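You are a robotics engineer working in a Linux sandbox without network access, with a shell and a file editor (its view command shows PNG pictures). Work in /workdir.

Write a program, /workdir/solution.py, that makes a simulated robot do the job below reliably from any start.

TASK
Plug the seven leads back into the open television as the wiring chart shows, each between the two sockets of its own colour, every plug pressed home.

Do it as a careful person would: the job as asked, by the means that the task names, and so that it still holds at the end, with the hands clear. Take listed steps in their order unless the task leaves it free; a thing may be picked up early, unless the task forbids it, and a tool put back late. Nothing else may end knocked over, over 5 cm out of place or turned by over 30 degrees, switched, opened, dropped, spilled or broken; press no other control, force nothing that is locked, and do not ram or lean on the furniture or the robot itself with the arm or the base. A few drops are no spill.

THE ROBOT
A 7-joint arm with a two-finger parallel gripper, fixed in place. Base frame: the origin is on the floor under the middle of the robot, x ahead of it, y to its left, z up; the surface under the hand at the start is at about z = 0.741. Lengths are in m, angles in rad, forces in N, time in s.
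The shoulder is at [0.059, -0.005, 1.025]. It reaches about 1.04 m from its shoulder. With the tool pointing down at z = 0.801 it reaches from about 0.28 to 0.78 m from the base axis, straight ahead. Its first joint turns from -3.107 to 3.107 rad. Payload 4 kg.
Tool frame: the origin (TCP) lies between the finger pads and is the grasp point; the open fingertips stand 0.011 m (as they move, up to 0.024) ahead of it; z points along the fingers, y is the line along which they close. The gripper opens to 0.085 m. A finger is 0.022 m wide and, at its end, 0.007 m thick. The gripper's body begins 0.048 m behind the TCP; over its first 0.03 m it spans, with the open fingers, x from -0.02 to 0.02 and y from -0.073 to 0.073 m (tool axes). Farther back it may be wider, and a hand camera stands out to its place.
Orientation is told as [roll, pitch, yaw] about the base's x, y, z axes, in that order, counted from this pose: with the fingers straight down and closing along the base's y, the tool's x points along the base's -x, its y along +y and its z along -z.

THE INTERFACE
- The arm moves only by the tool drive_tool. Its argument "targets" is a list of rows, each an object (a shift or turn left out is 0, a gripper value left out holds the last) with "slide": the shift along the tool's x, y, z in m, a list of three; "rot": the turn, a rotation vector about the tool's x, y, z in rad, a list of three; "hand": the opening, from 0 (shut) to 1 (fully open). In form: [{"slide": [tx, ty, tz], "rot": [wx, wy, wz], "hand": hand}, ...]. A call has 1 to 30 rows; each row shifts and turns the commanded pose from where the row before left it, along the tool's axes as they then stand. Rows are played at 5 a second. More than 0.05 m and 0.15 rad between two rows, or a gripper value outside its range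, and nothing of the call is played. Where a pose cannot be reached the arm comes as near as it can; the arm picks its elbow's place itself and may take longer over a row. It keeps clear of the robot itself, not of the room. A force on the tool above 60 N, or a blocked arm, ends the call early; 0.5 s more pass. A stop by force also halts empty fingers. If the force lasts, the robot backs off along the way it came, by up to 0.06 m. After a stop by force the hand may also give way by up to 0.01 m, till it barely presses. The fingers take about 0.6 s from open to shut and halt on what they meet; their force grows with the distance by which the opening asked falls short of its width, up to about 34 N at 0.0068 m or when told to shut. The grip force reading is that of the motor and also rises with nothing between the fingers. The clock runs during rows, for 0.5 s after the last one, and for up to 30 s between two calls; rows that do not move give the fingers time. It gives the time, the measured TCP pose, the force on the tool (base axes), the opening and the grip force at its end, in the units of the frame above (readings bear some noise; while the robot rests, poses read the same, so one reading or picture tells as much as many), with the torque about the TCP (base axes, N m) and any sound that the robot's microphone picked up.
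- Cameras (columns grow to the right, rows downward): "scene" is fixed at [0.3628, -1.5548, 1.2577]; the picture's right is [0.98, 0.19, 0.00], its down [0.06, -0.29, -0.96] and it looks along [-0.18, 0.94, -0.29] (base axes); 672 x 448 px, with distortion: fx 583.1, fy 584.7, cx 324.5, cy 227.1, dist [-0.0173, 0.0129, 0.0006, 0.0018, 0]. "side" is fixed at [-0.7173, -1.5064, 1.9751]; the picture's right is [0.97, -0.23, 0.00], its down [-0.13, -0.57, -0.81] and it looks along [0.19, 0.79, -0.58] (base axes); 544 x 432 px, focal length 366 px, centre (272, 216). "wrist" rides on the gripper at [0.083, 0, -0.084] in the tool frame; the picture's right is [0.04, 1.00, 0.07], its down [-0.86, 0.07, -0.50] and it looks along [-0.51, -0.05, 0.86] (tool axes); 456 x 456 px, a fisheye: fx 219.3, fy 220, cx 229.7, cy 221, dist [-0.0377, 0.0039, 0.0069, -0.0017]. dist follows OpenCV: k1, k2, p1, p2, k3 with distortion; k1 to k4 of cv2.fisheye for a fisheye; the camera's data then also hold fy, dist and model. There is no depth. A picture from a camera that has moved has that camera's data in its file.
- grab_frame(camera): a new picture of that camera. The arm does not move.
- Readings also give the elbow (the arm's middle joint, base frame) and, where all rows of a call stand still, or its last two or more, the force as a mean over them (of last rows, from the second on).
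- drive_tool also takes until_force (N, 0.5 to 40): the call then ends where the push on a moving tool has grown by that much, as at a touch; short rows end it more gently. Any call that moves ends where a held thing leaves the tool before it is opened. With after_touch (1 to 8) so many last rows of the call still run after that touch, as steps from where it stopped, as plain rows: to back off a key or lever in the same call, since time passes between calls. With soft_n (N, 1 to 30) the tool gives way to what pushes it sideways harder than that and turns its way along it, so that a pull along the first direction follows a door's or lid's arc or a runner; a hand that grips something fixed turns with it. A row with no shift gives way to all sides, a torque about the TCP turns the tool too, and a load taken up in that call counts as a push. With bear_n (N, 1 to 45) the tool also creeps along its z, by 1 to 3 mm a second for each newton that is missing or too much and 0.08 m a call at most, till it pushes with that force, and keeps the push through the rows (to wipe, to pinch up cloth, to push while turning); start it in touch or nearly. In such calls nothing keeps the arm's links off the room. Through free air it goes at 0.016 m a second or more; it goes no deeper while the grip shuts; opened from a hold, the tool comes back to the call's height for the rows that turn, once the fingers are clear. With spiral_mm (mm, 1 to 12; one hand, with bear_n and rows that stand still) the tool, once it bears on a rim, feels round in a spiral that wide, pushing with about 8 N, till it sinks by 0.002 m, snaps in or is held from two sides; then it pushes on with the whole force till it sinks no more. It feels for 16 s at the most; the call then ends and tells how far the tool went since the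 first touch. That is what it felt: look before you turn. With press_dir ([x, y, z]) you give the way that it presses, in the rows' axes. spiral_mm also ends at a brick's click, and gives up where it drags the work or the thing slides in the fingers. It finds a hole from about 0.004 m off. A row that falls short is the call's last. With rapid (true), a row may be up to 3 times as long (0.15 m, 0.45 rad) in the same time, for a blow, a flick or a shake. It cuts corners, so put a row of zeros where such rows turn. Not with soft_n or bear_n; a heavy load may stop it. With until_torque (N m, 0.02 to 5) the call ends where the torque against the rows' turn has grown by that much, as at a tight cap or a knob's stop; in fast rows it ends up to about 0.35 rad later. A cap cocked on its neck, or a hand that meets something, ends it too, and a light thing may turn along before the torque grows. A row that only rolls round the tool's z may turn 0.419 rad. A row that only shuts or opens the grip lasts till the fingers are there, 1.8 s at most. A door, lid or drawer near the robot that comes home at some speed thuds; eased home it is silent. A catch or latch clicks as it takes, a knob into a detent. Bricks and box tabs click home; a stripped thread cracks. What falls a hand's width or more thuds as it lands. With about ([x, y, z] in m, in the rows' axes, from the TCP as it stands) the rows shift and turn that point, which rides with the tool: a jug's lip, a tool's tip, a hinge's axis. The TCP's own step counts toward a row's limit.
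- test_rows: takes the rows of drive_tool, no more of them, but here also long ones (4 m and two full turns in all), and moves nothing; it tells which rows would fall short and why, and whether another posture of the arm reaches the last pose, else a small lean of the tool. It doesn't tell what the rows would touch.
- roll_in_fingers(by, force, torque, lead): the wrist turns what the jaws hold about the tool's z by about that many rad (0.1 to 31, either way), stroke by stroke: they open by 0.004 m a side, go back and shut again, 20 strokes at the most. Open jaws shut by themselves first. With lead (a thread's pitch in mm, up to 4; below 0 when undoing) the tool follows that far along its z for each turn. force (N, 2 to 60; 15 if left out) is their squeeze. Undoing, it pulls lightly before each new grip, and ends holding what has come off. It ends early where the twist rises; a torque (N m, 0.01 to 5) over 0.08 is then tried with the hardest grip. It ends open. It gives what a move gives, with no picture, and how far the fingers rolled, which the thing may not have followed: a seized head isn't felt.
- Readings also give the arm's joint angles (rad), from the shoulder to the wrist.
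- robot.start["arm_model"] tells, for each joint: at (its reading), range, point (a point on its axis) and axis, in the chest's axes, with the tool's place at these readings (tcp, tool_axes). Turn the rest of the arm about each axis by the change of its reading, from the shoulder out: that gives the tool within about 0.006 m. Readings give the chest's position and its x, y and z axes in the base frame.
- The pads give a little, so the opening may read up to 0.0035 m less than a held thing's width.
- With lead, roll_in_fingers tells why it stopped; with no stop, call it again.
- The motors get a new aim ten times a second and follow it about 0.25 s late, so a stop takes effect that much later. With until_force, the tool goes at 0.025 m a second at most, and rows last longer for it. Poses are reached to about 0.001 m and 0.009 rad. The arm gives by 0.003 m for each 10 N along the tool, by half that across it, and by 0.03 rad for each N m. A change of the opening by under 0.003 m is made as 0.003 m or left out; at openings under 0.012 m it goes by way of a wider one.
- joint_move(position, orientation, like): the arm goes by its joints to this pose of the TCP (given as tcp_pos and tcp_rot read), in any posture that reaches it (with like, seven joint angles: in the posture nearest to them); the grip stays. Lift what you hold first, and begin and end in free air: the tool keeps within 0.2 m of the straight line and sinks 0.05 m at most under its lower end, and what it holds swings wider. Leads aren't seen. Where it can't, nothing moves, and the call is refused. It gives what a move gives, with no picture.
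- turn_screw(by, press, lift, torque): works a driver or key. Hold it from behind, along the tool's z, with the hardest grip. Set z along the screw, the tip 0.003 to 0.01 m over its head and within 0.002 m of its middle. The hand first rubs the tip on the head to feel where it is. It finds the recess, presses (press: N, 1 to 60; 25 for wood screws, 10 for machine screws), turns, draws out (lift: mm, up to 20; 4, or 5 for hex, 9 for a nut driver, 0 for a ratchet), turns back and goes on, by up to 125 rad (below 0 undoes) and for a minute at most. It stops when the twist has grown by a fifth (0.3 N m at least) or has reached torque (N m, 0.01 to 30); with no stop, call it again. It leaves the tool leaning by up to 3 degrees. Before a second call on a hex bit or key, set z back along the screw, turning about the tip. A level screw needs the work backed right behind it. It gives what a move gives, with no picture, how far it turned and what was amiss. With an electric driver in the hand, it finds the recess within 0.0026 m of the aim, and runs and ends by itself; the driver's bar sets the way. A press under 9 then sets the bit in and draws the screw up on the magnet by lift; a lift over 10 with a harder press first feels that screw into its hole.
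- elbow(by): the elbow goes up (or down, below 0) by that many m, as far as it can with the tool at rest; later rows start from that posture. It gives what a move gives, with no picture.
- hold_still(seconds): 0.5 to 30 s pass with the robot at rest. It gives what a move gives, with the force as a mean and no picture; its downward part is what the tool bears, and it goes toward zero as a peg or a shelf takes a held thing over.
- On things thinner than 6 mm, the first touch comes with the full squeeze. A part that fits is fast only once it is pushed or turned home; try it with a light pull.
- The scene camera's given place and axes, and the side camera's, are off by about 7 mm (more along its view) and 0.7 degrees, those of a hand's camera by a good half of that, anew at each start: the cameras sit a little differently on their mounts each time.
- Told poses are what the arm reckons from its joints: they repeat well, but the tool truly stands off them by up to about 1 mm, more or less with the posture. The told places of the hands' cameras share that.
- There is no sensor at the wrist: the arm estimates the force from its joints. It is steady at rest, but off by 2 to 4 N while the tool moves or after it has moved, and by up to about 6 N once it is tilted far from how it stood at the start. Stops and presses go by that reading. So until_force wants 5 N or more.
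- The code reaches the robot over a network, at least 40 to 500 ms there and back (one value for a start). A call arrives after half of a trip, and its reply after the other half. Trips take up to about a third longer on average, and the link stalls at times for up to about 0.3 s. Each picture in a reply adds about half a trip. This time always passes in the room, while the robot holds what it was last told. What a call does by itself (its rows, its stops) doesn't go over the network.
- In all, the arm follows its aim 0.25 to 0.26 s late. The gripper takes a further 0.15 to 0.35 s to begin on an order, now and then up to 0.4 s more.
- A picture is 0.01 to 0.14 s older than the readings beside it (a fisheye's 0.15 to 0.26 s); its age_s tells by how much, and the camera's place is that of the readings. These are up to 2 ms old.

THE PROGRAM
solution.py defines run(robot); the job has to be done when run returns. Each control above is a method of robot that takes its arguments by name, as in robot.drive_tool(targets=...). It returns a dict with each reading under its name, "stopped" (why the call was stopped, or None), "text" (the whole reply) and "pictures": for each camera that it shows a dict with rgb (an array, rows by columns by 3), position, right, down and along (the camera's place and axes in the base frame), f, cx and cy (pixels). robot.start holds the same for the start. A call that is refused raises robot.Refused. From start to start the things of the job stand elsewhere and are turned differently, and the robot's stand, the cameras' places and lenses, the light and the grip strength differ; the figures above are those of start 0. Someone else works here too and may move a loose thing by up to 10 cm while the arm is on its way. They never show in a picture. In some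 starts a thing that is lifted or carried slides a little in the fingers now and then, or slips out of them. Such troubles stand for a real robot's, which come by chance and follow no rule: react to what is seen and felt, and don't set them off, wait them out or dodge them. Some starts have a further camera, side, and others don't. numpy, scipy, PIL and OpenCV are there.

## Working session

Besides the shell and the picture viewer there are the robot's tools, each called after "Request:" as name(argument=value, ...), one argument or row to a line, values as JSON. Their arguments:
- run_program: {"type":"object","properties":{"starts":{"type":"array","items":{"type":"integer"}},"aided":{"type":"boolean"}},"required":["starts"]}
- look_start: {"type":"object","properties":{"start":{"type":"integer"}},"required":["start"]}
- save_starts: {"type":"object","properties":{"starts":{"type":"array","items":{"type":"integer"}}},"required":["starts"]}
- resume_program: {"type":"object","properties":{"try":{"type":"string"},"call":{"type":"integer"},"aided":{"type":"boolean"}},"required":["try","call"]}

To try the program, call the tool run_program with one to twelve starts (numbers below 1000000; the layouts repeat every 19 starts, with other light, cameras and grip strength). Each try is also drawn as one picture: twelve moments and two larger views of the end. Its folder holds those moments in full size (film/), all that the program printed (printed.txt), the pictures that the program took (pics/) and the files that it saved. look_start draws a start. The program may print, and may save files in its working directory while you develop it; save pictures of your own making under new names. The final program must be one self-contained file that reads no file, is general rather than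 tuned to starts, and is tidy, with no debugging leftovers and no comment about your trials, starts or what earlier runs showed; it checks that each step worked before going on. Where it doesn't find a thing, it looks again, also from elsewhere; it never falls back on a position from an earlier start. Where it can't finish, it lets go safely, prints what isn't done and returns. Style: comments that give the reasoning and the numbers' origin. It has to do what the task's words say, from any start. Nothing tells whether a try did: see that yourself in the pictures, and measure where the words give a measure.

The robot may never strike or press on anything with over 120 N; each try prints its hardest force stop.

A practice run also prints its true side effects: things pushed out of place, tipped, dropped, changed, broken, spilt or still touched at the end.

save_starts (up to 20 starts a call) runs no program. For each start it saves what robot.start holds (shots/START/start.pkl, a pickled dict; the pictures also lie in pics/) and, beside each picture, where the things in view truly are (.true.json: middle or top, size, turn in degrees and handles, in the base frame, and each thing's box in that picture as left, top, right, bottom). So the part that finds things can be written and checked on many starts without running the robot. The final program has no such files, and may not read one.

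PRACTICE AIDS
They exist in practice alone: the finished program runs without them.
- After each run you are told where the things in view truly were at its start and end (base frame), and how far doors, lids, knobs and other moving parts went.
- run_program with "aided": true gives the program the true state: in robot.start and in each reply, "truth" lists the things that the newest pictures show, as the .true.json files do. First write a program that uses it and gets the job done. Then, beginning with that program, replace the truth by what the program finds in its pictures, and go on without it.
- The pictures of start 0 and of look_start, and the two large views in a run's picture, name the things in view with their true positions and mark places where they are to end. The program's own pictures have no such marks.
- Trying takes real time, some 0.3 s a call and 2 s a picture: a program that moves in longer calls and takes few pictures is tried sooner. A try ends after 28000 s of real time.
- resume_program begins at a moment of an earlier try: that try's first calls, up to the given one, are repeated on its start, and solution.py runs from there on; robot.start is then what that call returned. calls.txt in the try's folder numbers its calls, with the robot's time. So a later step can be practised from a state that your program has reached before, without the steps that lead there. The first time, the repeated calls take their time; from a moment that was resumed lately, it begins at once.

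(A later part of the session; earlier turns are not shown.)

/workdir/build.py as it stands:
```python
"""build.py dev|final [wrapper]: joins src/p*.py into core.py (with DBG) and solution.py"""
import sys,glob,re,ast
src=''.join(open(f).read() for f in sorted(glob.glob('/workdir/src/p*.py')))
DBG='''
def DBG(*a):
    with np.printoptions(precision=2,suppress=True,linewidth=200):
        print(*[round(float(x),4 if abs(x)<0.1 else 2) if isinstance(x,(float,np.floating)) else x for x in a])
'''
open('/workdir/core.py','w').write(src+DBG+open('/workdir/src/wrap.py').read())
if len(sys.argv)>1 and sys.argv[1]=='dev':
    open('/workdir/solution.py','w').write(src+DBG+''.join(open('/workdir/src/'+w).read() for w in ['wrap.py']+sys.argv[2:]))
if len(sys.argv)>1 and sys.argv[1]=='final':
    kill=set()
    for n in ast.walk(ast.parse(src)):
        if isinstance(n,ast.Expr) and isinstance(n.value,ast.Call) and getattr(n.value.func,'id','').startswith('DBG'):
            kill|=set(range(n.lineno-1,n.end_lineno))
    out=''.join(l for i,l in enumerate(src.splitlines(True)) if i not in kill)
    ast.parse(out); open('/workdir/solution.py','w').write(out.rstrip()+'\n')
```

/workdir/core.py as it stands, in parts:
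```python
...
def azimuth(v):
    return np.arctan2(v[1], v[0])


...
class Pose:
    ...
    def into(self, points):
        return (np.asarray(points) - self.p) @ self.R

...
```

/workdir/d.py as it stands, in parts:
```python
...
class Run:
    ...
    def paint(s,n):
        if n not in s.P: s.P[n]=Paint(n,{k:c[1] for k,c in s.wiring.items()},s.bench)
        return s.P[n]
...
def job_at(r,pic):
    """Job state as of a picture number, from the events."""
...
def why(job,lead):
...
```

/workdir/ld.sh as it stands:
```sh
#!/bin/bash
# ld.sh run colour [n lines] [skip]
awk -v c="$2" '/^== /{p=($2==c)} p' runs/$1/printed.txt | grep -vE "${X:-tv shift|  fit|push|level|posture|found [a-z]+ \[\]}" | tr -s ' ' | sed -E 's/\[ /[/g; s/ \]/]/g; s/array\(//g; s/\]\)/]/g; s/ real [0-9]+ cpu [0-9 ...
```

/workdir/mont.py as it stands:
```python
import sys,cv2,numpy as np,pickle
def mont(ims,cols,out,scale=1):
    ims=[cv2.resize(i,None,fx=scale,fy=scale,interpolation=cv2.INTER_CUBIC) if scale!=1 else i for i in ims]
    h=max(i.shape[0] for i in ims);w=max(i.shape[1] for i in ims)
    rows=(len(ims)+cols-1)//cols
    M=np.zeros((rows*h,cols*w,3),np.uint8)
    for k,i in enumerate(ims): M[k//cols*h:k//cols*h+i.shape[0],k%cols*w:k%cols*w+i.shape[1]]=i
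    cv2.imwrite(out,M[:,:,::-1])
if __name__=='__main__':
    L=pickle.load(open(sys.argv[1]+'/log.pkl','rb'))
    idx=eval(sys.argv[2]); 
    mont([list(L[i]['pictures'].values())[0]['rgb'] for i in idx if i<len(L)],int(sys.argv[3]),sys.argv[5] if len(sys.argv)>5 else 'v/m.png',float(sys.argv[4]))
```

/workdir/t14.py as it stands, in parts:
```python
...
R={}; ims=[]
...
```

```bash
cd /workdir; tail -n +331 src/p5_plan.py; cat src/wrap.py; cat ed.py
```

```text
        # The plug touches down 45 mm beyond the cord's reach and is then drawn into line.
        landing = way.out((0.245, 0, BENCH_Z + BODY_HALF[1]))
        cost += 150 * max(-0.11 - room.bench.into(landing)[0], 0)
        yield Drape(cost + awkwardness(lying, room), landing, lying)


def perches(first, length, room):
    """Where the hand can lay a plug whose cord is anchored in the first socket.

    Yields the cost, the pose to lay it in and the pose that it comes to rest in.
    """
    anchor = room.tv.out(SOCKETS[first])
    for angle in np.radians(range(0, 360, 12)):
        way = Pose(anchor, turn(angle * UP))
        edge, lying = settled(way, 0, room)
        place = way.nudged([length - 0.015, 0, 0, 0, 0, 0])
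        if edge > length - 0.045:       # the cord does not reach down to the bench
            place = way.nudged([0.16, 0, 0, 0, 0, 0])
            lying = put_on_ground(place.nudged([0, 0, 0, 0, 0.3, 0]), room)
        cost = max(awkwardness(place, room), awkwardness(lying, room))
        yield cost + 100 * max(0.04 - passing(anchor, place.p, room.arches), 0), place, lying


def berths(near, room):
    """(cost, pose): where a free lead can be laid out beside the television, by one plug."""
    for (x, yaw), y, side in itertools.product(((0.16, 0), (0.2, 0), (-0.06, np.pi)),
                                               np.arange(0.27, 0.42, 0.02), (1, -1)):
        lying = room.bench * Pose((x, side * y, BENCH_Z + BODY_HALF[2]), turn(yaw * UP))
        ends = lying.out([(0.03, 0, 0), (-0.28, 0, 0)])
        free = min(passing(*ends, room.strewn), np.abs(room.tv.into(ends)[:, 1]).min() - TV_HALF[1])
        yield (5 * np.linalg.norm(lying.p - near) + 120 * max(0.04 - free, 0)
               + awkwardness(lying, room)), lying


def pinning_corner(lead, tv):
    """The corner of the television that rests on a lead's cord, or None."""
    if tilted(tv) and len(lead.loose) == 2:
        line = tv.into(np.linspace(lead.loose[0].p, lead.loose[1].p, 30))
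        raised = line[:, :2] @ tv.R[2, :2] > 0
        under = raised & (np.abs(line[:, :2]) < TV_HALF + 0.01).all(1) & (line[:, 2].max() < -0.02)
        if under.any():
            return tv.out(np.copysign((*TV_HALF, BENCH_Z), line[under].mean(0)))
    return None


def holding(held, place, R):
    """The hand's pose that has the held plug at a place."""
    return Pose(place - R @ held.p, R)


def free_route(start, held, home, room, trail, corner, landing, yaw):
    """The hand's way with a lead whose other plug lies at 'trail' and is to land at 'landing'.

    Returns three stretches: lifting the lead, swinging it over and laying it down.
    """
    def aloft(place, height, share):
        place = place + (height - room.tv.into(place)[2]) * UP
        return holding(held, place, eased(Pose(place, turn(share * yaw * UP) @ start.R)).R)

    # Rising toward the lead's other end peels it off the bench instead of dragging it about.
    plug = (start * held).p
    top = plug + 0.45 * (trail - plug)
    top[:2] = unit(top[:2]) * np.clip(np.hypot(*top[:2]), 0.3, 0.75)
    lift = [start.shifted(0.02 * UP)]
    if corner is not None:
        # A level pull would drag the television along. Drawn up over the corner that rests on it,
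        # the cord takes the corner's weight and slips off it.
        top = corner + 0.06 * unit((corner - room.tv.p) * (1, 1, 0))
        lift.append(aloft(corner + 0.3 * (plug - corner), 0.05, 0))
    lift.append(aloft(top, CARRY_HEIGHT, 0))
    # The stiff cord loops out behind a plug: its far tip hangs 0.06 m back and 0.2 m down.
    end = home * held.inverse()
    touch = landing + 0.06 * unit((upright(end.R) @ held.R[:, 0]) * (1, 1, 0)) + 0.2 * UP
    swing = [aloft(top + s * (touch - top), CARRY_HEIGHT, s) for s in (0.25, 0.5, 0.75, 1)]
    swing.append(aloft(touch, room.tv.into(touch)[2], 1))
    # Coming down early leaves the free plug where it landed; the level end draws the cord straight.
    over = home.p + HOVER * UP
    low = over + 0.3 * (landing - over) * (1, 1, 0) + 0.03 * UP
    lay = [holding(held, low, swing[-1].toward(end, 0.7).R), holding(held, over, end.R)]
    return lift, swing, lay


def tethered_route(start, held, home, anchor, orbit, yaw, tail):
    """The hand's way with a plug on its cord round the seated one, in the same three stretches.

    On the way the plug comes within 0.12 m of it, so that the cord arches clear of the boards.
    A hand that holds the cord, with a tail hanging from it, comes closer in and goes higher.
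    """
    end = home * held.inverse()
    plug, over = (start * held).p - anchor, home.p + HOVER * UP - anchor
    close = np.array([0.12, 0.11 - 0.015 * abs(orbit)]) * (1 - tail / CORD_LENGTH)
    radii, high = (np.hypot(*plug[:2]), *close, np.hypot(*over[:2])), 0.075 + 0.25 * tail
    unturned = Pose(start.p, turn(-yaw * UP) @ end.R)
    route = []
    for s in np.linspace(0.125, 1, 8):
        radius = np.interp(s, (0, 0.3, 0.6, 1), radii)
        height = np.interp(s, (0, 0.25, 0.875, 1), (plug[2] + 0.025, high, high, over[2]))
        progress = np.interp(s, (0.15, 0.875), (0, 1))
        R = turn(progress * yaw * UP) @ start.toward(unturned, s).R
        place = anchor + radius * heading(azimuth(plug) + progress * orbit) + height * UP
        route.append(holding(held, place, R))
    return [start.shifted(0.02 * UP)], [], route


# A plug's way to the pose 'home': in a socket or, with no socket, on the ground. 'lying' is where
# the lead's other plug will then lie, if it is free; 'pinned' that the television is on the cord.
Plan = collections.namedtuple('Plan', 'cost grasp socket home lying route pinned')

# Laying a plug down elsewhere is a detour, priced above all sound ways of plugging it in.
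DETOUR = 12


def path_of(plan):
    """All the hand's way, from over the plug to its place and up again."""
    tool, end = plan.grasp.tool, plan.home * plan.grasp.held.inverse()
    route = sum(plan.route(tool, plan.grasp.held, plan.home), [])
    return [tool.shifted(0.06 * UP), tool] + route + [end, end.shifted(0.04 * UP)]


def far_end(plug):
    """Where the other plug of a straight lead lies."""
    return plug.nudged([-CORD_LENGTH - 0.028, 0, 0, 0, 0, np.pi])


class Planner:
    """Chooses how the next plug of one lead is taken and where it goes."""

    def __init__(self, arm, room, leads, lead, only_aside=False):
        self.arm, self.room, self.leads, self.lead = arm, room, leads, lead
        self.only_aside, self.drapes = only_aside, {}

    def routes(self, cost, grasp, socket, home, drape=None):
        """The plans that bring a grasped plug to a pose, one for each way of turning."""
        lead, tool, end = self.lead, grasp.tool, home * grasp.held.inverse()
        # A lead that lies across this one slides off where the lifted cord is steep, but is
        # carried along on the level stretch behind the held plug.
        cost += grasp.cost + sum(100 * max(0.13 - np.linalg.norm(place - tool.p), 0)
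                                 for place in lead.burdens)
        for yaw in both_ways(azimuth(upright(end.R)[:, 0]) - azimuth(upright(tool.R)[:, 0])):
            plan = Plan(cost + 0.2 * abs(yaw), grasp, socket, home, None, None, False)
            if lead.seated:
                anchor = self.room.tv.out(SOCKETS[lead.seated[0]])
                for orbit in both_ways(azimuth(home.p - anchor) - azimuth(tool.p - anchor)):
                    # An arch swung round is twisted by twice that angle, less the plug's turn.
                    twist = ((2 * orbit - yaw) / 4) ** 2 + 3 * max(abs(orbit) - np.pi, 0)
                    yield plan._replace(cost=plan.cost + twist, route=functools.partial(
                        tethered_route, anchor=anchor, orbit=orbit, yaw=yaw, tail=grasp.tail))
            else:
                others = [other.p for other in lead.loose if other is not grasp.plug]
                trail = others[0] if others else (tool * grasp.held).out((-CORD_LENGTH / 2, 0, 0))
                corner = pinning_corner(lead, self.room.tv)
                yield plan._replace(lying=drape.lying, pinned=corner is not None, route=functools.partial(
                    free_route, room=self.room, trail=trail, corner=corner, landing=drape.landing,
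                    yaw=yaw))

    def forecast(self, first, lying):
        """What it will cost to plug in the second plug from where it is to lie.

        Since that is only roughly known, it counts half.
        """
        later = copy.copy(self.lead)
        later.moved([lying])
        later.seated, later.misses = [first], 0
        leads = [later if lead is self.lead else lead for lead in self.leads]
        sequel = Planner(self.arm, copy.copy(self.room), leads, later).direct_plan()
        return 0.5 * (min(sequel.cost, DETOUR) if sequel else DETOUR) - 3

    def drape(self, first, fall):
        """The best way to lay the lead out from a first socket, the second plug's turn included."""
        if (first, fall) not in self.drapes:
            second = sum(self.lead.sockets) - first
            drape = min(drapes(first, second, fall, self.room), key=lambda way: way.cost)
            if drape.cost < DETOUR:
                drape = drape._replace(cost=drape.cost + self.forecast(first, drape.lying))
            self.drapes[first, fall] = drape
        return self.drapes[first, fall]

    def to_sockets(self, ways):
        tv, free = self.room.tv, [k for k in self.lead.sockets if k not in self.lead.seated]
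        for socket, grasp, flip in itertools.product(free, ways, (0, 1)):
            home = seat(tv, socket, flip)
            if self.lead.seated:
                yield from self.routes(0, grasp, socket, home)
                continue
            pointing = (home * grasp.held.inverse()).R[:, 2] @ tv.R[:, 0]
            falls = [fall for fall in (1, -1) if fall * pointing > -0.1]
            drape = max((self.drape(socket, fall) for fall in falls), key=lambda way: way.cost)
            yield from self.routes(drape.cost + len(falls) - 1, grasp, socket, home, drape)

    def laid(self, grasp, place):
        """The pose in which the hand can let go of what it holds, for the plug to lie at a place."""
        taken = grasp.tool * grasp.held if grasp.tail else grasp.plug
        _, pitch, roll = Rotation.from_matrix(taken.R).as_euler('ZYX')
        flatter = np.clip(pitch, 0, 0.3 if grasp.tail else 0.5)
        R = attitude(azimuth(place.R[:, 0]), np.clip(flatter, pitch - 0.6, pitch + 0.6), roll)
        home = put_on_ground(Pose(place.out((-0.9 * grasp.tail, 0, 0)), R), self.room)
        pads, rest = self.room.hand_clearance(home * grasp.held.inverse(), grasp.width + 0.01)
        return home.shifted(np.clip(0.002 - min(pads, rest - 0.003), 0.002 + 0.2 * grasp.tail, 0.04) * UP)

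    def to_ground(self, ways):
        """Plans that lay a plug where it is easy to take."""
        lead, room, round_anchor = self.lead, self.room, []
        for first in lead.seated:
            best = sorted(perches(first, lead.paint.length, room), key=lambda perch: perch[0])[:10]
            round_anchor = [(cost + self.forecast(first, lying), place) for cost, place, lying in best]
        for grasp in ways:
            places = [(cost + 3.0 * (place.gap(grasp.plug)[0] < 0.04), place)
                      for cost, place in round_anchor or berths(grasp.tool.p, room)]
            for cost, place in sorted(places, key=lambda place: place[0])[:8]:
                drape = Drape(0, far_end(place).out((0.045, 0, 0)), far_end(place))
                yield from self.routes(lead.detour + cost, grasp, None, self.laid(grasp, place), drape)

    def choose(self, plans, margin_of):
        """The cheapest plan that the hand has room for and the arm can follow, or None."""
        room, misses, best = self.room, self.lead.misses, None
        # What has failed is not simply done again: each miss blurs the costs some more.
        random = np.random.default_rng(misses)
        blur = collections.defaultdict(lambda: random.uniform(0, min(0.7 * misses, 4)))
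        plans = [plan._replace(cost=plan.cost + blur[id(plan.grasp)] + blur[id(plan.home)])
                 for plan in plans]
        for plan in sorted(plans, key=lambda plan: plan.cost)[:300]:
            if best and plan.cost > best.cost - 0.1:
                break
            path = path_of(plan)
            if room.hand_clearance(path[-2], plan.grasp.width + 0.01)[1] < 0.003:
                continue
            cost = plan.cost + 2 * room.brushing(path)
            if (best is None or cost < best.cost) and room.passable(path):
                margin = margin_of(path)
                cost += 15 * max(0.2 - margin, 0)
                if margin > 0.04 and (best is None or cost < best.cost):
                    best = plan._replace(cost=cost)
        return best

    def firm_grasps(self):
        lead, ways = self.lead, []
        for plug in [] if lead.hidden else lead.loose:
            self.room.furnish(self.leads, lead, [plug])
            ways += grasps(plug, self.room)
        return self.in_reach(ways)

    def all_grasps(self):
        lead, ways = self.lead, []
        for plug in lead.loose:
            self.room.furnish(self.leads, lead)
            if lead.cord and pinning_corner(lead, self.room.tv) is None:
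                ways += pinches(plug, lead.cord, self.room)
            self.room.furnish(self.leads, lead, [plug])
            ways += [] if lead.hidden else hauls(plug, self.room)
        return self.firm_grasps() + self.in_reach(ways)

    def in_reach(self, ways):
        self.room.furnish(self.leads, self.lead, self.lead.loose)
        return [way for way in ways if self.arm.postures_for([way.tool], self.room)]

    def best_margin(self, path):
        return max([-1] + [margin for margin, _ in self.arm.postures_for(path, self.room)])

    def direct_plan(self):
        return self.choose(self.to_sockets(self.firm_grasps()), self.best_margin)

    def plan(self):
        """The best plan for the empty hand, or None."""
        # Freeing a pinned lead shifts the sockets, which then have to be looked at anew.
        pinned = pinning_corner(self.lead, self.room.tv) is not None
        direct = None if self.only_aside or pinned else self.direct_plan()
        if direct and direct.cost < self.lead.detour:
            return direct
        detour = self.choose(self.to_ground(self.all_grasps()), self.best_margin)
        return min(filter(None, (direct, detour)), key=lambda plan: plan.cost, default=None)

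    def plan_on(self, plans):
        """The best of these plans for the hand that already holds the plug, or None."""
        return self.choose(plans, lambda path: self.arm.margin_from_here(path[2:], self.room))



import pickle, time, traceback
_LOG = {'pics': [], 'events': [], 'calls': []}
_LAST = {}
def _plain(x):
    if isinstance(x, Pose): return ('Pose', x.p, x.R)
    if isinstance(x, (list, tuple)): return [_plain(y) for y in x]
    if isinstance(x, dict): return {k: _plain(v) for k, v in x.items()}
    return x
def DBGS(tag, **k):
    _LOG['events'].append(dict(tag=tag, pic=len(_LOG['pics']) - 1, call=len(_LOG['calls']), **_plain(k)))
def DBGN():
    return f"pic {len(_LOG['pics'])} call {len(_LOG['calls'])} real {time.time() - _LAST['t0']:.0f} cpu {time.process_time():.0f}"
def DBGypr(P):
    a = Rotation.from_matrix(P.R).as_euler('ZYX', degrees=True); a[2] = (a[2] + 45) % 180 - 45
    return np.round(a).astype(int)
def DBGP(p, tv):
    if p is None: return print('   plan none')
    g = p.grasp; k = p.route.keywords; end = p.home * g.held.inverse()
    DBG('   plan', p.cost, 'plug', (tv.into(g.plug.p)[:2] * 1e3).round().astype(int), 'GROUND' if p.socket is None else 'socket', (tv.into(p.home.p)[:2] * 1e3).round().astype(int), 'w', round(g.width * 1e3), 'slant', round(np.degrees(np.arctan2(g.held.R[0, 0], g.held.R[2, 0]))), 'g', g.cost, 'tail', g.tail, 'lean', (-end.R[:, 2] @ tv.R)[:2].round(1), 'lying', p.lying and (tv.into(p.lying.p)[:2] * 1e3).round().astype(int), 'yaw', k['yaw'], 'orbit', k.get('orbit'))
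    DBGS('plan', plug=g.plug, tool=g.tool, held=g.held, home=p.home, socket=p.socket, lying=p.lying, width=g.width)
def DBGT(name, pose):
    T = [t for t in _LAST.get('truth') or [] if t['name'] == name + ' plug']
    if not T: return ''
    c = pose.out((0.004, 0, 0)); t = min(T, key=lambda t: np.linalg.norm(t['centre'] - c))
    return f"TRUE-est {np.round((t['centre'] - c) @ pose.R * 1e3, 1)} tilt {t.get('tilt')}"
class _Spy:
    def __init__(s, r):
        s.r = r; s.start = r.start; s.Refused = r.Refused; s.state = r.start
    def __getattr__(s, n):
        def f(**k):
            _LOG['calls'].append([n, {a: (len(b) if a == 'targets' else b) for a, b in k.items()}])
            out = getattr(s.r, n)(**k)
            if 'tcp_pos' in out: s.state = out
            _LOG['calls'][-1].append({a: b for a, b in out.items() if a not in ('pictures', 'truth', 'text', 'chest axes', 'chest position')})
            if n == 'grab_frame':
                _LAST['truth'] = out.get('truth')
                _LOG['pics'].append(dict(pictures={c: {a: b for a, b in p.items() if a != 'rgb'} for c, p in out['pictures'].items()}, call=len(_LOG['calls']), truth=out.get('truth'), state={a: s.state[a] for a in ('tcp_pos', 'tcp_rot', 'grip_width', 'joint angles', 'time_s')}))
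            return out
        return f
_run = run
def run(robot):
    _LAST['t0'] = time.time()
    _LOG['start'] = {k: v for k, v in robot.start.items() if k != 'pictures'}
    try:
        _run(_Spy(robot))
    except Exception:
        print(traceback.format_exc())
    print('END', DBGN())
    pickle.dump(_LOG, open('log.pkl', 'wb'))
    print(' ' * 2500 + '.')
def sub(path, old, new):
    path='/workdir/src/'+{'1':'p1_model','2':'p2_scene','3':'p3_plugs','4':'p4_arm','5':'p5_plan','6':'p6_job','7':'p7_job'}.get(str(path),path)+'.py'
    s=open(path).read(); assert s.count(old)==1,(path,old,s.count(old)); open(path,'w').write(s.replace(old,new))
def cut(path, a, b, new):
    path='/workdir/src/'+{'1':'p1_model','2':'p2_scene','3':'p3_plugs','4':'p4_arm','5':'p5_plan','6':'p6_job','7':'p7_job'}.get(str(path),path)+'.py'
    s=open(path).read(); i=s.index(a); j=s.index(b,i+1) if b else len(s); open(path,'w').write(s[:i]+new+s[j:])
```

```bash
cd /workdir; X='fit|push|level|feel|near|found|posture' bash ld.sh 017_start16 red 70; echo; X='fit|push|level|found|posture' bash ld.sh 017_start18 white 75
```

```text
== red 0 t 478 pic 43 call 241
 tv shift [0.01 0.01 0.] -0.0001
 seen red 3 [[3.3 379 -34] [3.2 379 -34]] [152 0 0] T [-0.7 -0.7 -0.3] tilt 89
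 plan 109 plug [3 379] socket [30 -48] w 18 slant 36 g 2.38 tail 0 lean [0.6 0.] lying [-16 -245] yaw -2.65 orbit None
 width 0.0179 wanted 0.018 [0.8 3.1 -0.7]
 held [0.07 0. 0.02] [-0. 0.09 0.] 0.0179 T [0.5 -0.4 -0.1] tilt 89
 held [-0.41 0. -0.05] [-0. -0.28 0.] 0.0179 T [1.3 -0.3 -0.2] tilt 2
== red 1 t 588 pic 51 call 293
 tv shift [0.09 -0.09 0.] -0.0
 seen red 3 [[-15 -245 -30] [-0.3 -233 -29]] [-77 31 3] T [0.5 0.3 -0.3] tilt 59
 plan 8.17 plug [0 -233] socket [30 62] w 18 slant 48 g 5.83 tail 0 lean [0.7 0.] lying None yaw 1.56 orbit 3.29
 width 0.0189 wanted 0.018 [0.6 -0.6 -1.3]
 held [-0.06 0. 0.28] [-0. -0.11 0.] 0.0189 T [1.6 2.5 0.2] tilt 59
 carry stop stopped in row 3: the held thing left the tool; the commanded pose is now the measured one [1.9 0.7 -0.2] 0.0 [-0.41 0.69 0.67 1.74 -0.39 0.85 -0.42]
 plan none
red lead: the lead was held back or lost on the way
== red 1 t 711 pic 67 call 360
 tv shift [-0.07 -0.13 0.] 0.0001
 refused [-1.95 0.82 -1.91 2.05 -2.37 -1.47 2.52]
 seen red 3 [[6. -237 -28] [6.2 -238 -29.]] [-70 29 6] T [0.9 -0.3 -0.6] tilt 61
 plan 6.69 plug [6 -238] socket [30 62] w 18 slant 42 g 3.35 tail 0 lean [0.7 -0.] lying None yaw 1.29 orbit 3.29
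 width 0.0179 wanted 0.018 [0.3 -0.3 0.2]
 held [0.1 -0. -0.01] [-0. -0.14 0.] 0.0179 T [0.9 0.4 -0.5] tilt 61
 held [-0.56 0. -0.05] [0. 1.43 -0.] 0.0179 T [1.9 0.3 0.2] tilt 2

== white 0 t 1483 pic 148 call 801
 tv shift [-0.08 -0.07 0.] -0.0003
 seen white 3 [[223 -366 -34] [224. -366 -34]] [-7 0 0] T [0.2 -0.2 0.3] tilt 90
 plan 0.67 plug [224 -366] socket [30 -155] w 18 slant 27 g 1.95 tail 0 lean [0.5 0.] lying [-47 -302] yaw 0.13 orbit None
 near 0.02 0.0655 [-0.04 -0.1 -0.] [-7 1 0] False [0.63 0.22 201] T [0.2 -0.1 0.4] tilt 90
 near 0 0.094 [0.3 -0.07 0.01] [-7 2 -1] False [-0.21 -0.88 0.51] T [-0.1 -0.1 0.4] tilt 90
 width 0.0181 wanted 0.018 [0. 1.2 -0.2]
 held [0.02 -0. 0.03] [0. -0.08 0.] 0.0181 T [0. 0.8 0.5] tilt 90
 held [-0.05 0. 0.01] [-0. -1.26 -0.] 0.0181 
 feel [-0. -0.32 0.1] 1.51
== white 1 t 1587 pic 156 call 852
 tv shift [-0.39 -0.03 0.] 0.0004
 seen white 3 [[-47 -302 -32] [-21 -323 -28]] [-67 3 41] T [0.6 -0.2 -0.5] tilt 88
 plan 5.24 plug [-21 -324] socket [-75 -193] w 12 slant 39 g 5.03 tail 0 lean [-0. -0.6] lying None yaw -0.58 orbit -0.89
 near 0.02 0.095 [-0.05 0.7 -0.01] [-68 3 41] False [0.13 0.75 20] T [1.3 -0.2 -0.4] tilt 88
 near 0 0.13 [1.25 0.86 -0.02] [-67 2 41] False [-0.38 0.76 0.7] T [0.7 -1.9 -0.4] tilt 90
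 width 0.0124 wanted 0.012 [-2.6 -0.8 6.1]
 held [-1.42 -0.15 -0.] [0. -0. -1.4] 0.0124 T [2.7 -5.9 1.7] tilt 90
 held [1.03 0.04 -0.] [-0. -0. 1.42] 0.0124 T [1. -6.4 2.] tilt 4
 feel [0. 0.42 -0.34] -0.0105
 feel [-0. -1.06 0.04] 0.0921
 feel [-0. 2.65 0.15] 0.37
 feel [0. -0.01 1.08] 0.26
 feel [0. -2.99 -0.46] -0.19
 feel [-0. -0.75 -1.68] 0.17
 feel [-0. 1.99 -1.02] 0.0222
 feel [0. -1.93 0.68] -0.0847
 feel [-0. 1.73 1.7] 0.0452
 feel [-0. 4.83 -0.27] 0.13
 feel [0. -3.6 1.37] -0.0123
 feel [0. -0.34 2.4] -0.1
 held [0.41 -0.1 -0.] [-0. -0. 1.07] 0.0124 T [1.4 -6.9 2.] tilt 3
 feel [0. 0.14 -0.02] -0.0087
 feel [0. -2.35 0.3] -0.11
 feel [-0. 2.56 0.45] 0.23
 feel [-0. -1.05 -1.67] 0.12
 feel [0. 0.72 1.55] -0.31
 feel [-0. 1.67 -1.31] 0.38
 feel [0. -2.27 1.9] -0.0609
 feel [0. -4.53 -1.19] -0.25
 feel [-0. 4.51 -0.55] 0.23
 feel [0. -3.5 1.36] -0.37
 feel [-0. 3.16 2.22] 0.25
 feel [0. -2.57 -1.99] -0.0978
 held [0.67 -0.19 -0.] [-0. -0. 3.03] 0.0124 T [0.5 -6.4 0.8] tilt 3
 feel [0. -0.33 -0.56] -0.31
 feel [-0. 2.03 0.42] 0.0852
 feel [0. -2.72 -0.34] -0.15
 feel [0. -0.14 1.13] -0.0973
 feel [-0. 2.04 -1.19] 0.53
 feel [-0. -1.71 1.71] 0.21
 feel [0. 4.63 0.38] -0.0785
 feel [-0. -0.93 -2.53] 0.036
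 feel [-0. -4.78 0.47] 0.23
 feel [-0. 2.32 2.3] 0.17
 feel [-0. -3.23 -2.42] 0.11
 feel [-0. 4.72 -1.62] 0.48
 plan 125 plug [-20 -322] GROUND [18 -376] w 12 slant 39 g 5.03 tail 0 lean [0.5 0.7] lying None yaw 0.38 orbit 0.96
white lead: its plug did not snap in
== white 1 t 1828 pic 166 call 1035
 tv shift [0.04 -0.07 0.] -0.0001
 seen white 3 [[18 -375 -11] [-15 -322. -31]] [-61 4 87] T [0.3 0.2 -0.9] tilt 86
 plan 3.18 plug [-15 -322] socket [-75 -193] w 12 slant 39 g 1.83 tail 0 lean [-0. -0.6] lying None yaw -0.5 orbit -0.88
 near 0.02 0.0866 [0.37 1.08 -0.] [-62 8 89] False [0.53 -0.09 208] T [1.1 0.6 -0.1] tilt 86
 near 0 0.0458 [0.28 -0.07 0.] [-62 5 90] False [-0.38 0.37 -0.82] T [0.9 0.3 0.1] tilt 86
 width 0.0119 wanted 0.012 [-0.6 -0.5 2.]
 held [0.29 0.02 -0.] [0. 0. 0.01] 0.0119 T [0.2 0.2 0.5] tilt 86
 held [-0.67 -0.03 0.] [0. -0. 1.62] 0.0119 T [1.1 0.1 -0.2] tilt 2
 feel [-0. 0.2 -0.58] 0.89
 tv shift [-0.19 0.05 0.] 0.0
slots {}
All seven leads are plugged in.
END pic 182 call 1120
 .
```

```bash
cd /workdir; cat t14.py; sed -n 1,80p d.py
```

```text
from d import *
# t14.py run "[(start,pic),...]" cols scale
R={}; ims=[]
for s,i in eval(sys.argv[2]):
    if s not in R: R[s]=Run(f'{sys.argv[1]}_start{s}')
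    ims.append(lab(255*(R[s].rgb(i)/255)**0.8,f'{s}:{i}'))
mont(ims,int(sys.argv[3]),'v/m.png',float(sys.argv[4]))
from core import *
import pickle,sys,time,os
from mont import mont
np.set_printoptions(precision=4,suppress=True,linewidth=200)
def loadv(run,m=np.zeros(6)):
    L=pickle.load(open(run+'/log.pkl','rb')); vs=[]
    for d in L:
        if 'wrist' not in d['pictures']: vs.append(None); continue
        v=View(d['pictures']['wrist'],Pose(d['state']['tcp_pos'],tool_axes(d['state']['tcp_rot'])),d['state']['grip_width'],m); v.truth=d.get('truth'); vs.append(v)
    return vs
def u8(a): return np.clip(a,0,255).astype(np.uint8).copy()
def overlay(v,pose,paint,half=55,sc=1.5,place=None):
    c=CloseUp(v,pose.p if place is None else place,paint); im=cv2.resize(u8(c.sharp[100-half:100+half,100-half:100+half,:3]),None,fx=sc,fy=sc,interpolation=cv2.INTER_CUBIC)
    for mid,h in ((0,BODY_HALF),(TIP_MIDDLE,paint.tip_half)):
        q=(c.project(pose.p[None],pose.R[None],mid+CORNERS*h)[0]-(100-half)+0.5)*sc-0.5
        eye=pose.into(c.eye)-mid; vis=((eye[FACE_AXES]*FACE_SIDES-h[FACE_AXES])>0).any(1)
        for (i,j),w in zip(EDGES,vis):
            if w: cv2.line(im,(q[i]*16).astype(int),(q[j]*16).astype(int),(255,0,255),1,cv2.LINE_AA,4)
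    return im
def ypr(P):
    a=Rotation.from_matrix(P.R).as_euler('ZYX',degrees=True); a[2]=(a[2]+45)%180-45; return np.round(a,1)
def scene(s):
    p,R,m,cp,cR,col=pickle.load(open('v/scenes.pkl','rb'))[s]; vs=loadv(f'runs/007_start{s}',m); tv=Pose(p,R)
    for v in vs: v.blank_chart(Pose(cp,cR))
    b=bench_tint(vs,tv); P={n:Paint(n,{k:c[1] for k,c in col.items()},b) for n in COLOURS}
    return tv,m,Pose(cp,cR),col,P,vs
import glob
def unp(x):
    if isinstance(x,(tuple,list)) and len(x)==3 and isinstance(x[0],str) and x[0]=='Pose': return Pose(x[1],x[2])
    if isinstance(x,(list,tuple)): return [unp(y) for y in x]
    if isinstance(x,dict): return {k:unp(v) for k,v in x.items()}
    return x
class Run:
    def __init__(s,name):
        s.name=name; s.dir='runs/'+name; s.L=pickle.load(open(s.dir+'/log.pkl','rb')); s.ev=[unp(e) for e in s.L['events']]
        s.files=sorted(glob.glob(s.dir+'/pics/*_wrist.png'),key=lambda f:int(os.path.basename(f).split('_')[0]))[1:]
        e=s.ev[0]; s.tv,s.chart,s.mount,s.wiring,s.bench=e['tv'],e['chart'],e['mount'],e['wiring'],e['bench']; s.P={}
    def paint(s,n):
        if n not in s.P: s.P[n]=Paint(n,{k:c[1] for k,c in s.wiring.items()},s.bench)
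        return s.P[n]
    def rgb(s,i): return cv2.imread(s.files[i])[...,::-1]
    def view(s,i):
        d=s.L['pics'][i]; v=View(dict(d['pictures']['wrist'],rgb=s.rgb(i)),Pose(d['state']['tcp_pos'],tool_axes(d['state']['tcp_rot'])),d['state']['grip_width'],s.mount)
        v.truth=d['truth']; return v
    def truth(s,i,name,pose):
        T=[t for t in s.L['pics'][i]['truth'] or [] if t['name']==name+' plug']
        return min(T,key=lambda t:np.linalg.norm(t['centre']-pose.p)) if T else None
    def events(s,tag): return [e for e in s.ev if e['tag']==tag]
def lab(im,t):
    im=u8(im); cv2.putText(im,t,(2,12),cv2.FONT_HERSHEY_SIMPLEX,0.45,(255,255,255),1,cv2.LINE_AA); return im
class FakeRobot:
    Refused=Exception
    def __init__(s,start): s.start=start
def job_at(r,pic):
    """Job state as of a picture number, from the events."""
    job=Job(FakeRobot(r.L['start'])); job.arm.mount=r.mount; sc=job.scout; sc.room=Room(r.tv,r.chart)
    job.arm.state=dict(r.L['start'],**r.L['pics'][pic]['state'])
    sc.leads=[Lead(n,list(p),None) for n,(p,_) in r.wiring.items()]; L={l.name:l for l in sc.leads}
    for e in r.ev:
        if e['pic']>pic: break
        if e['tag']=='press': sock=int(np.linalg.norm(sc.room.tv.out(SOCKETS)-e['home'].p,axis=1).argmin())
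        if e['tag']=='pushed' and e['snapped']:
            l=[l for l in sc.leads if sock in l.sockets][0]; l.seated=list(set(l.seated+[sock])); l.loose=[]
        if e['tag']=='inspect': L[e['name']].seated=list(e['seated']); L[e['name']].loose=list(e['found'])
        if e['tag']=='state':
            sc.room=Room(e['tv'],r.chart)
            for n,(se,lo,mi) in e['leads'].items(): L[n].seated,L[n].loose,L[n].misses=list(se),list(lo),mi
    return job,L
def why(job,lead):
    room=job.room; P=Planner(job.arm,room,job.scout.leads,lead); firm,rough=[],[]
    for plug in lead.loose:
        room.furnish(P.leads,lead,[plug]); firm+=grasps(plug,room); rough+=hauls(plug,room)
        print(' plug',plug.p,(room.tv.into(plug.p)*1e3).round(),DBGypr(room.tv.inverse()*plug))
    room.furnish(P.leads,lead,lead.loose)
    f=lambda G:[(round(float(g.cost),1),round(g.width*1e3),round(np.degrees(np.arctan2(g.held.R[0,0],g.held.R[2,0])))) for g in G]
    print(' firm',f(firm),'rough',f(rough))
    c=collections.defaultdict(list)
    for p in P.to_sockets(firm):
        path=path_of(p); key=(f([p.grasp])[0][2],tuple((-path[-2].R[:,2]@room.tv.R)[:2].round(1).tolist()),int(p.socket))
        if room.hand_clearance(path[-2],p.grasp.width+0.01)[1]<0.003: w='end'
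```

```bash
cd /workdir; X='fit|push|level|feel|near|found|posture|tv shift' bash ld.sh 017_start16 brown 70; X='fit|push|level|feel|near|found|posture|tv shift' bash ld.sh 017_start16 pink 70; echo;  X='fit|push|level|feel|near|found|posture' bash ld.sh 017_start17 brown 70
```

```text
== brown 0 t 1319 pic 124 call 685
 seen brown 3 [[-71 283 -34] [-71 283 -34]] [168 0 0] T [-1.2 0.2 -0.3] tilt 90
 plan 8.22 plug [-72 284] socket [-12 152] w 18 slant 36 g 2.38 tail 0 lean [0.6 0.] lying [-73 306] yaw -2.94 orbit None
 width 0.0179 wanted 0.018 [1.3 1.8 -0.6]
 held [0.07 0. -0.02] [0. -0.1 0.] 0.0179 T [1. -0.4 -0.1] tilt 90
 held [-0.31 0. -0.04] [-0. -1.6 -0.] 0.0179 T [0.9 -0. 0.] tilt 2
== brown 1 t 1505 pic 141 call 773
 refused [-1.05 -0.73 -1.12 2.1 -0.65 1.44 -1.55]
 seen brown 3 [[-73 306 -32] [-74 311. -32]] [75 13 -2] T [-0.5 -0.5 -0.] tilt 76
 plan 107 plug [-74 311] GROUND [-7 354] w 12 slant -77 g 0.0 tail 0 lean [-0. -0.] lying None yaw 0.25 orbit -0.4
 width 0.0184 wanted 0.012 [-0.8 0.7 1.1]
== brown 1 t 1589 pic 147 call 807
 seen brown 3 [[-7.2 354. -30] [-23 314 -31]] [59 18 -1] T [0.5 -0.2 0.4] tilt 71
 plan 171 plug [-24 315] GROUND [-7 354] w 12 slant -72 g 0.0 tail 0 lean [-0. -0.] lying None yaw 0.52 orbit -0.0964
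 width 0.0179 wanted 0.012 [-0.1 -0.1 0.1]
== brown 1 t 1663 pic 153 call 838
 seen brown 3 [[-7.2 354. -29] [-20 313 -31]] [59 19 0] T [-0.1 0.3 -0.1] tilt 69
 plan 178 plug [-21 313] GROUND [35 349] w 12 slant 70 g 0.0 tail 0 lean [-0. -0.] lying None yaw 0.3 orbit -0.29
 width 0.0179 wanted 0.012 [0.3 1.1 -1.1]
== brown 1 t 1724 pic 159 call 867
 seen brown 3 [[34 348 -29] [7.9 307 -30]] [46 18 -4] T [0.6 -0.8 -0.5] tilt 71
 plan 184 plug [8 308] GROUND [-7 354] w 12 slant -71 g 0.0 tail 0 lean [-0. -0.] lying None yaw 0.75 orbit 0.1
 width 0.0184 wanted 0.012 [-0.4 0.4 -2.1]
== brown 1 t 1785 pic 165 call 896
 seen brown 3 [[-7.2 354. -29.] [-14 318 -31]] [62 21 0] T [-0.2 -0.1 -0.] tilt 68
 plan 19 plug [-14 319] GROUND [-7 354] w 12 slant -69 g 0.0 tail 0 lean [-0. -0.] lying None yaw 0.47 orbit -0.0371
 width 0.0179 wanted 0.012 [-0.9 0.2 0.1]
== brown 1 t 1860 pic 171 call 927
 seen brown 3 [[-7.2 354. -29] [-17 318 -31]] [64 22 0] T [0.6 -0.1 -0.] tilt 67
 plan 112 plug [-17 318] socket [-98 192] w 18 slant -45 g 2.28 tail 0 lean [0.7 -0.] lying None yaw -1.13 orbit 1.07
 width 0.0179 wanted 0.018 [-0.2 -0.5 -1.4]
 held [0.9 0. 1.75] [-0. -2.55 0.] 0.0179 T [-0.1 -0.6 -2.] tilt 67
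 held [-0.67 0. -1.13] [-0. 0.21 -0.] 0.0179 T [0.9 0.4 -0.7] tilt 3
== pink 0 t 1120 pic 109 call 583
 seen pink 2 [[-99. 328 -35] [-99 328 -34]] [-177 0 0] T [-1.4 0.6 -0.3] tilt 90
 plan 4.78 plug [-100 329] socket [112 85] w 18 slant 27 g 2.95 tail 0 lean [0.5 -0.] lying [57 244] yaw -3.19 orbit None
 width 0.0179 wanted 0.018 [-0.3 0.9 -0.9]
 held [0.02 -0. 0.01] [0. 0.12 0.] 0.0179 T [0.3 0.2 -0.1] tilt 90
 held [-0.03 0. -0.05] [-0. -1.6 0.] 0.0179 T [1.4 0. 0.2] tilt 1
== pink 1 t 1244 pic 116 call 637
 seen pink 3 [[57. 243 -27] [71 250 -30]] [83 28 -3] T [1.2 -0.4 -0.1] tilt 62
 plan 1.85 plug [71 250] socket [50 152] w 18 slant 30 g 1.19 tail 0 lean [0.5 0.] lying None yaw -1.47 orbit 0.48
 width 0.0179 wanted 0.018 [0.6 -0.5 -1.]
 held [0.12 0. 0.02] [-0. -0.12 0.] 0.0179 T [1.4 -0.5 -0.] tilt 62
 held [0.18 -0. -0.02] [-0. -0.93 0.] 0.0179 T [0.3 -0.2 -0.] tilt 0

== brown 0 t 1390 pic 132 call 734
 tv shift [-0.37 0.29 0.] -0.0013
 seen brown 3 [[175 234 -34] [175. 234 -33]] [-8 0 0] T [-0.3 0.9 0.4] tilt 90
 plan 9.58 plug [175 235] socket [-98 192] w 18 slant -57 g 4.23 tail 0 lean [0.8 -0.] lying [-109 358] yaw 0.14 orbit None
 width 0.0179 wanted 0.018 [-0.2 0.3 -1.4]
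 held [0.26 -0. 0.26] [-0. -1.55 0.] 0.0179 T [-3. 0.4 -1.6] tilt 90
 plan none
 plan 143 plug [177 235] GROUND [-62 274] w 18 slant -67 g 4.23 tail 0 lean [0.4 0.] lying [185 285] yaw -2.97 orbit None
brown lead: its plug sits badly in the fingers
== brown 0 t 1494 pic 139 call 770
 tv shift [-0.1 0.08 0.] -0.0002
 seen brown 3 [[-62 273 -32] [-56 274. -29]] [-179 27 -2] T [-0.4 -1. 0.6] tilt 62
 plan 0.91 plug [-56 274] socket [-12 152] w 18 slant 18 g 0.39 tail 0 lean [-0.3 0.] lying [50 307] yaw -0.0414 orbit None
 width 0.0179 wanted 0.018 [-1.8 -0.6 -0.1]
 held [0.38 -0. -0.03] [-0. -0.33 0.] 0.0179 T [-0.5 -1.1 0.8] tilt 62
 held [-0.39 0. -0.04] [-0. 0.23 -0.] 0.0179 T [0.4 -0.9 0.5] tilt 1
== brown 1 t 1601 pic 147 call 820
 tv shift [-0.26 -0.03 0.] -0.0009
 seen brown 3 [[49 306 -32] [40. 311 -28]] [118 3 71] T [0.9 -0.3 0.8] tilt 87
 plan 3.29 plug [40 311] socket [-98 192] w 12 slant 36 g 1.89 tail 0 lean [0. 0.6] lying None yaw -0.57 orbit 1.52
 width 0.0122 wanted 0.012 [-1.8 -2.4 -0.5]
 held [0.45 0.07 0.] [0. -0. 0.64] 0.0122 T [0.7 1.1 0.8] tilt 88
 held [-0.22 -0.02 0.] [0. 0. 2.06] 0.0122 T [1.1 1.1 -0.2] tilt 3
```

```bash
cd /workdir; sed -n 80,140p d.py; cat t35.py | head -40
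```

```text
        if room.hand_clearance(path[-2],p.grasp.width+0.01)[1]<0.003: w='end'
        elif not room.passable(path): w='chart'
        elif not job.arm.postures_for(path[:2],room): w='reachG'
        elif not job.arm.postures_for(path[-2:-1],room): w='reachS'
        else:
            m=max([-1]+[m for m,_ in job.arm.postures_for(path,room)]); w=f'{p.cost:.0f}+{2*room.brushing(path):.1f}/{m:.2f}'
        if w not in c[key]: c[key].append(w)
    for k,v in c.items(): print('   ',*k,*v)
def draw_cord(im,v,pts,sc=1,col=(255,0,255)):
    for q in v.project(np.array(pts)): cv2.circle(im,tuple(((q+0.5)*sc-0.5).round().astype(int)),1,col,-1)
def surveyed(r):
    job,L=job_at(r,1); sc=job.scout; n=r.ev[0]['pic']
    m=min(e['pic']-e.get('n',0) for e in r.events('inspect'))
    vs=[r.view(i) for i in range(1,min(n+5,m))]
    for v in vs: v.blank_chart(r.chart)
    for l in sc.leads: l.paint=r.paint(l.name)
    sc.leads.sort(key=lambda lead: SOCKET_TURNS[lead.sockets].sum())
    sc.bench_views=lambda k:[]; sc.search(vs); sc.overview=vs[0]
    return job,L,vs
from d import *
# offline planner: t35.py "[starts]" "order"
def one(s):
    r=Run(f'012_start{s}'); job,L=job_at(r,1); sc=job.scout; sp=pickle.load(open(f'v/sq{s}.pkl','rb')); out=f'{s}:'
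    if tilted(r.tv): sc.level_tv()
    for l in sc.leads: l.loose,l.cord,l.burdens=sp[l.name]; l.paint=r.paint(l.name)
    tot=0
    for n in sys.argv[2].split():
        l=L[n]; out+=f' |{n[:2]}'
        for i in range(2):
            p=Planner(job.arm,sc.room,sc.leads,l).direct_plan()
            if p is None: out+=' NONE'; l.seated=list(l.sockets); l.moved(); tot+=15; break
            h=p.grasp.held; z=-(p.home*h.inverse()).R[:,2]@r.tv.R; tot+=p.cost*i
            out+=f" {p.socket}{'+' if z[0]>0 else '-'}{'c' if h.R[0,0]<0 else ''}:{p.cost:.0f}"+(f'@{r.tv.into(p.lying.p)[0]*100:.0f}' if p.lying else '')
            l.seated.append(p.socket); l.moved([p.lying] if p.lying else [])
    return out,tot
from multiprocessing import Pool
res=Pool(2).map(one,eval(sys.argv[1]))
for o,_ in res: print(o)
print(sum(t for _,t in res))
```

```bash
cd /workdir; export OMP_NUM_THREADS=1 OPENBLAS_NUM_THREADS=1; python3 build.py; cat > t43.py <<'E'
from d import *
r=Run('017_start16'); print(r.tv.p, np.degrees(azimuth(r.tv.R[:,0])), r.tv.into(r.chart.p))
for pic in (144,150,168,174):
    job,L=job_at(r,pic)
    for l in job.scout.leads: l.paint=r.paint(l.name)
    print(pic); why(job,L['brown'])
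E
python3 t43.py; python3 t14.py 017 "[(16,141),(16,147),(16,171),(16,201)]" 4 0.8
```

```text
[ 0.3615 -0.1631  0.7869] -4.659905433803441 [ 0.2185  0.0746 -0.0405]
144
 plug [0.3124 0.153  0.7548] [-74. 311. -32.] [75 13 -2]
 firm [(1.6, 18, 33), (1.6, 18, 36), (2.3, 18, -45)] rough [(0.0, 12, -77), (0.0, 12, 77)]
    33 (0.5, 0.0) 12 reachG
    33 (-0.5, 0.0) 12 reachG
    36 (0.6, -0.0) 12 reachG
    36 (-0.6, 0.0) 12 reachG
    -45 (0.7, 0.0) 12 reachG
    -45 (-0.7, 0.0) 12 reachG
150
 plug [0.3632 0.1526 0.755 ] [-24. 315. -32.] [59 18 -1]
 firm [(0.8, 18, 21), (1.5, 18, 36), (2.3, 18, -45)] rough [(0.0, 12, -72), (0.0, 12, 72)]
    21 (0.4, 0.0) 12 reachG
    21 (-0.4, -0.0) 12 reachG
    36 (0.6, 0.0) 12 reachG
    36 (-0.6, -0.0) 12 reachG
    -45 (0.7, 0.0) 12 reachG
    -45 (-0.7, -0.0) 12 reachG
168
 plug [0.3731 0.1559 0.7554] [-14. 319. -31.] [62 21  0]
 firm [(0.6, 18, 18), (1.5, 18, 36), (2.3, 18, -45)] rough [(0.0, 12, -69), (0.0, 12, 69)]
    18 (-0.3, -0.0) 12 reachG
    18 (0.3, 0.0) 12 reachG
    36 (-0.6, -0.0) 12 reachG
    36 (0.6, 0.0) 12 reachG
    -45 (-0.7, -0.0) 12 reachS
    -45 (0.7, 0.0) 12 3+0.0/0.03 14+0.8/0.03 4+0.0/0.01 25+0.9/0.01
174
 plug [0.3698 0.1554 0.7557] [-17. 318. -31.] [64 22  0]
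 firm [(0.6, 18, 18), (1.5, 18, 36), (2.3, 18, -45)] rough [(0.0, 12, -68), (0.0, 12, 68)]
    18 (0.3, -0.0) 12 reachG
    18 (-0.3, 0.0) 12 reachG
    36 (0.6, -0.0) 12 reachG
    36 (-0.6, 0.0) 12 reachG
    -45 (0.7, -0.0) 12 3+0.0/0.05 14+0.8/0.05 4+0.0/0.03 25+0.9/0.03
    -45 (-0.7, 0.0) 12 reachS
```

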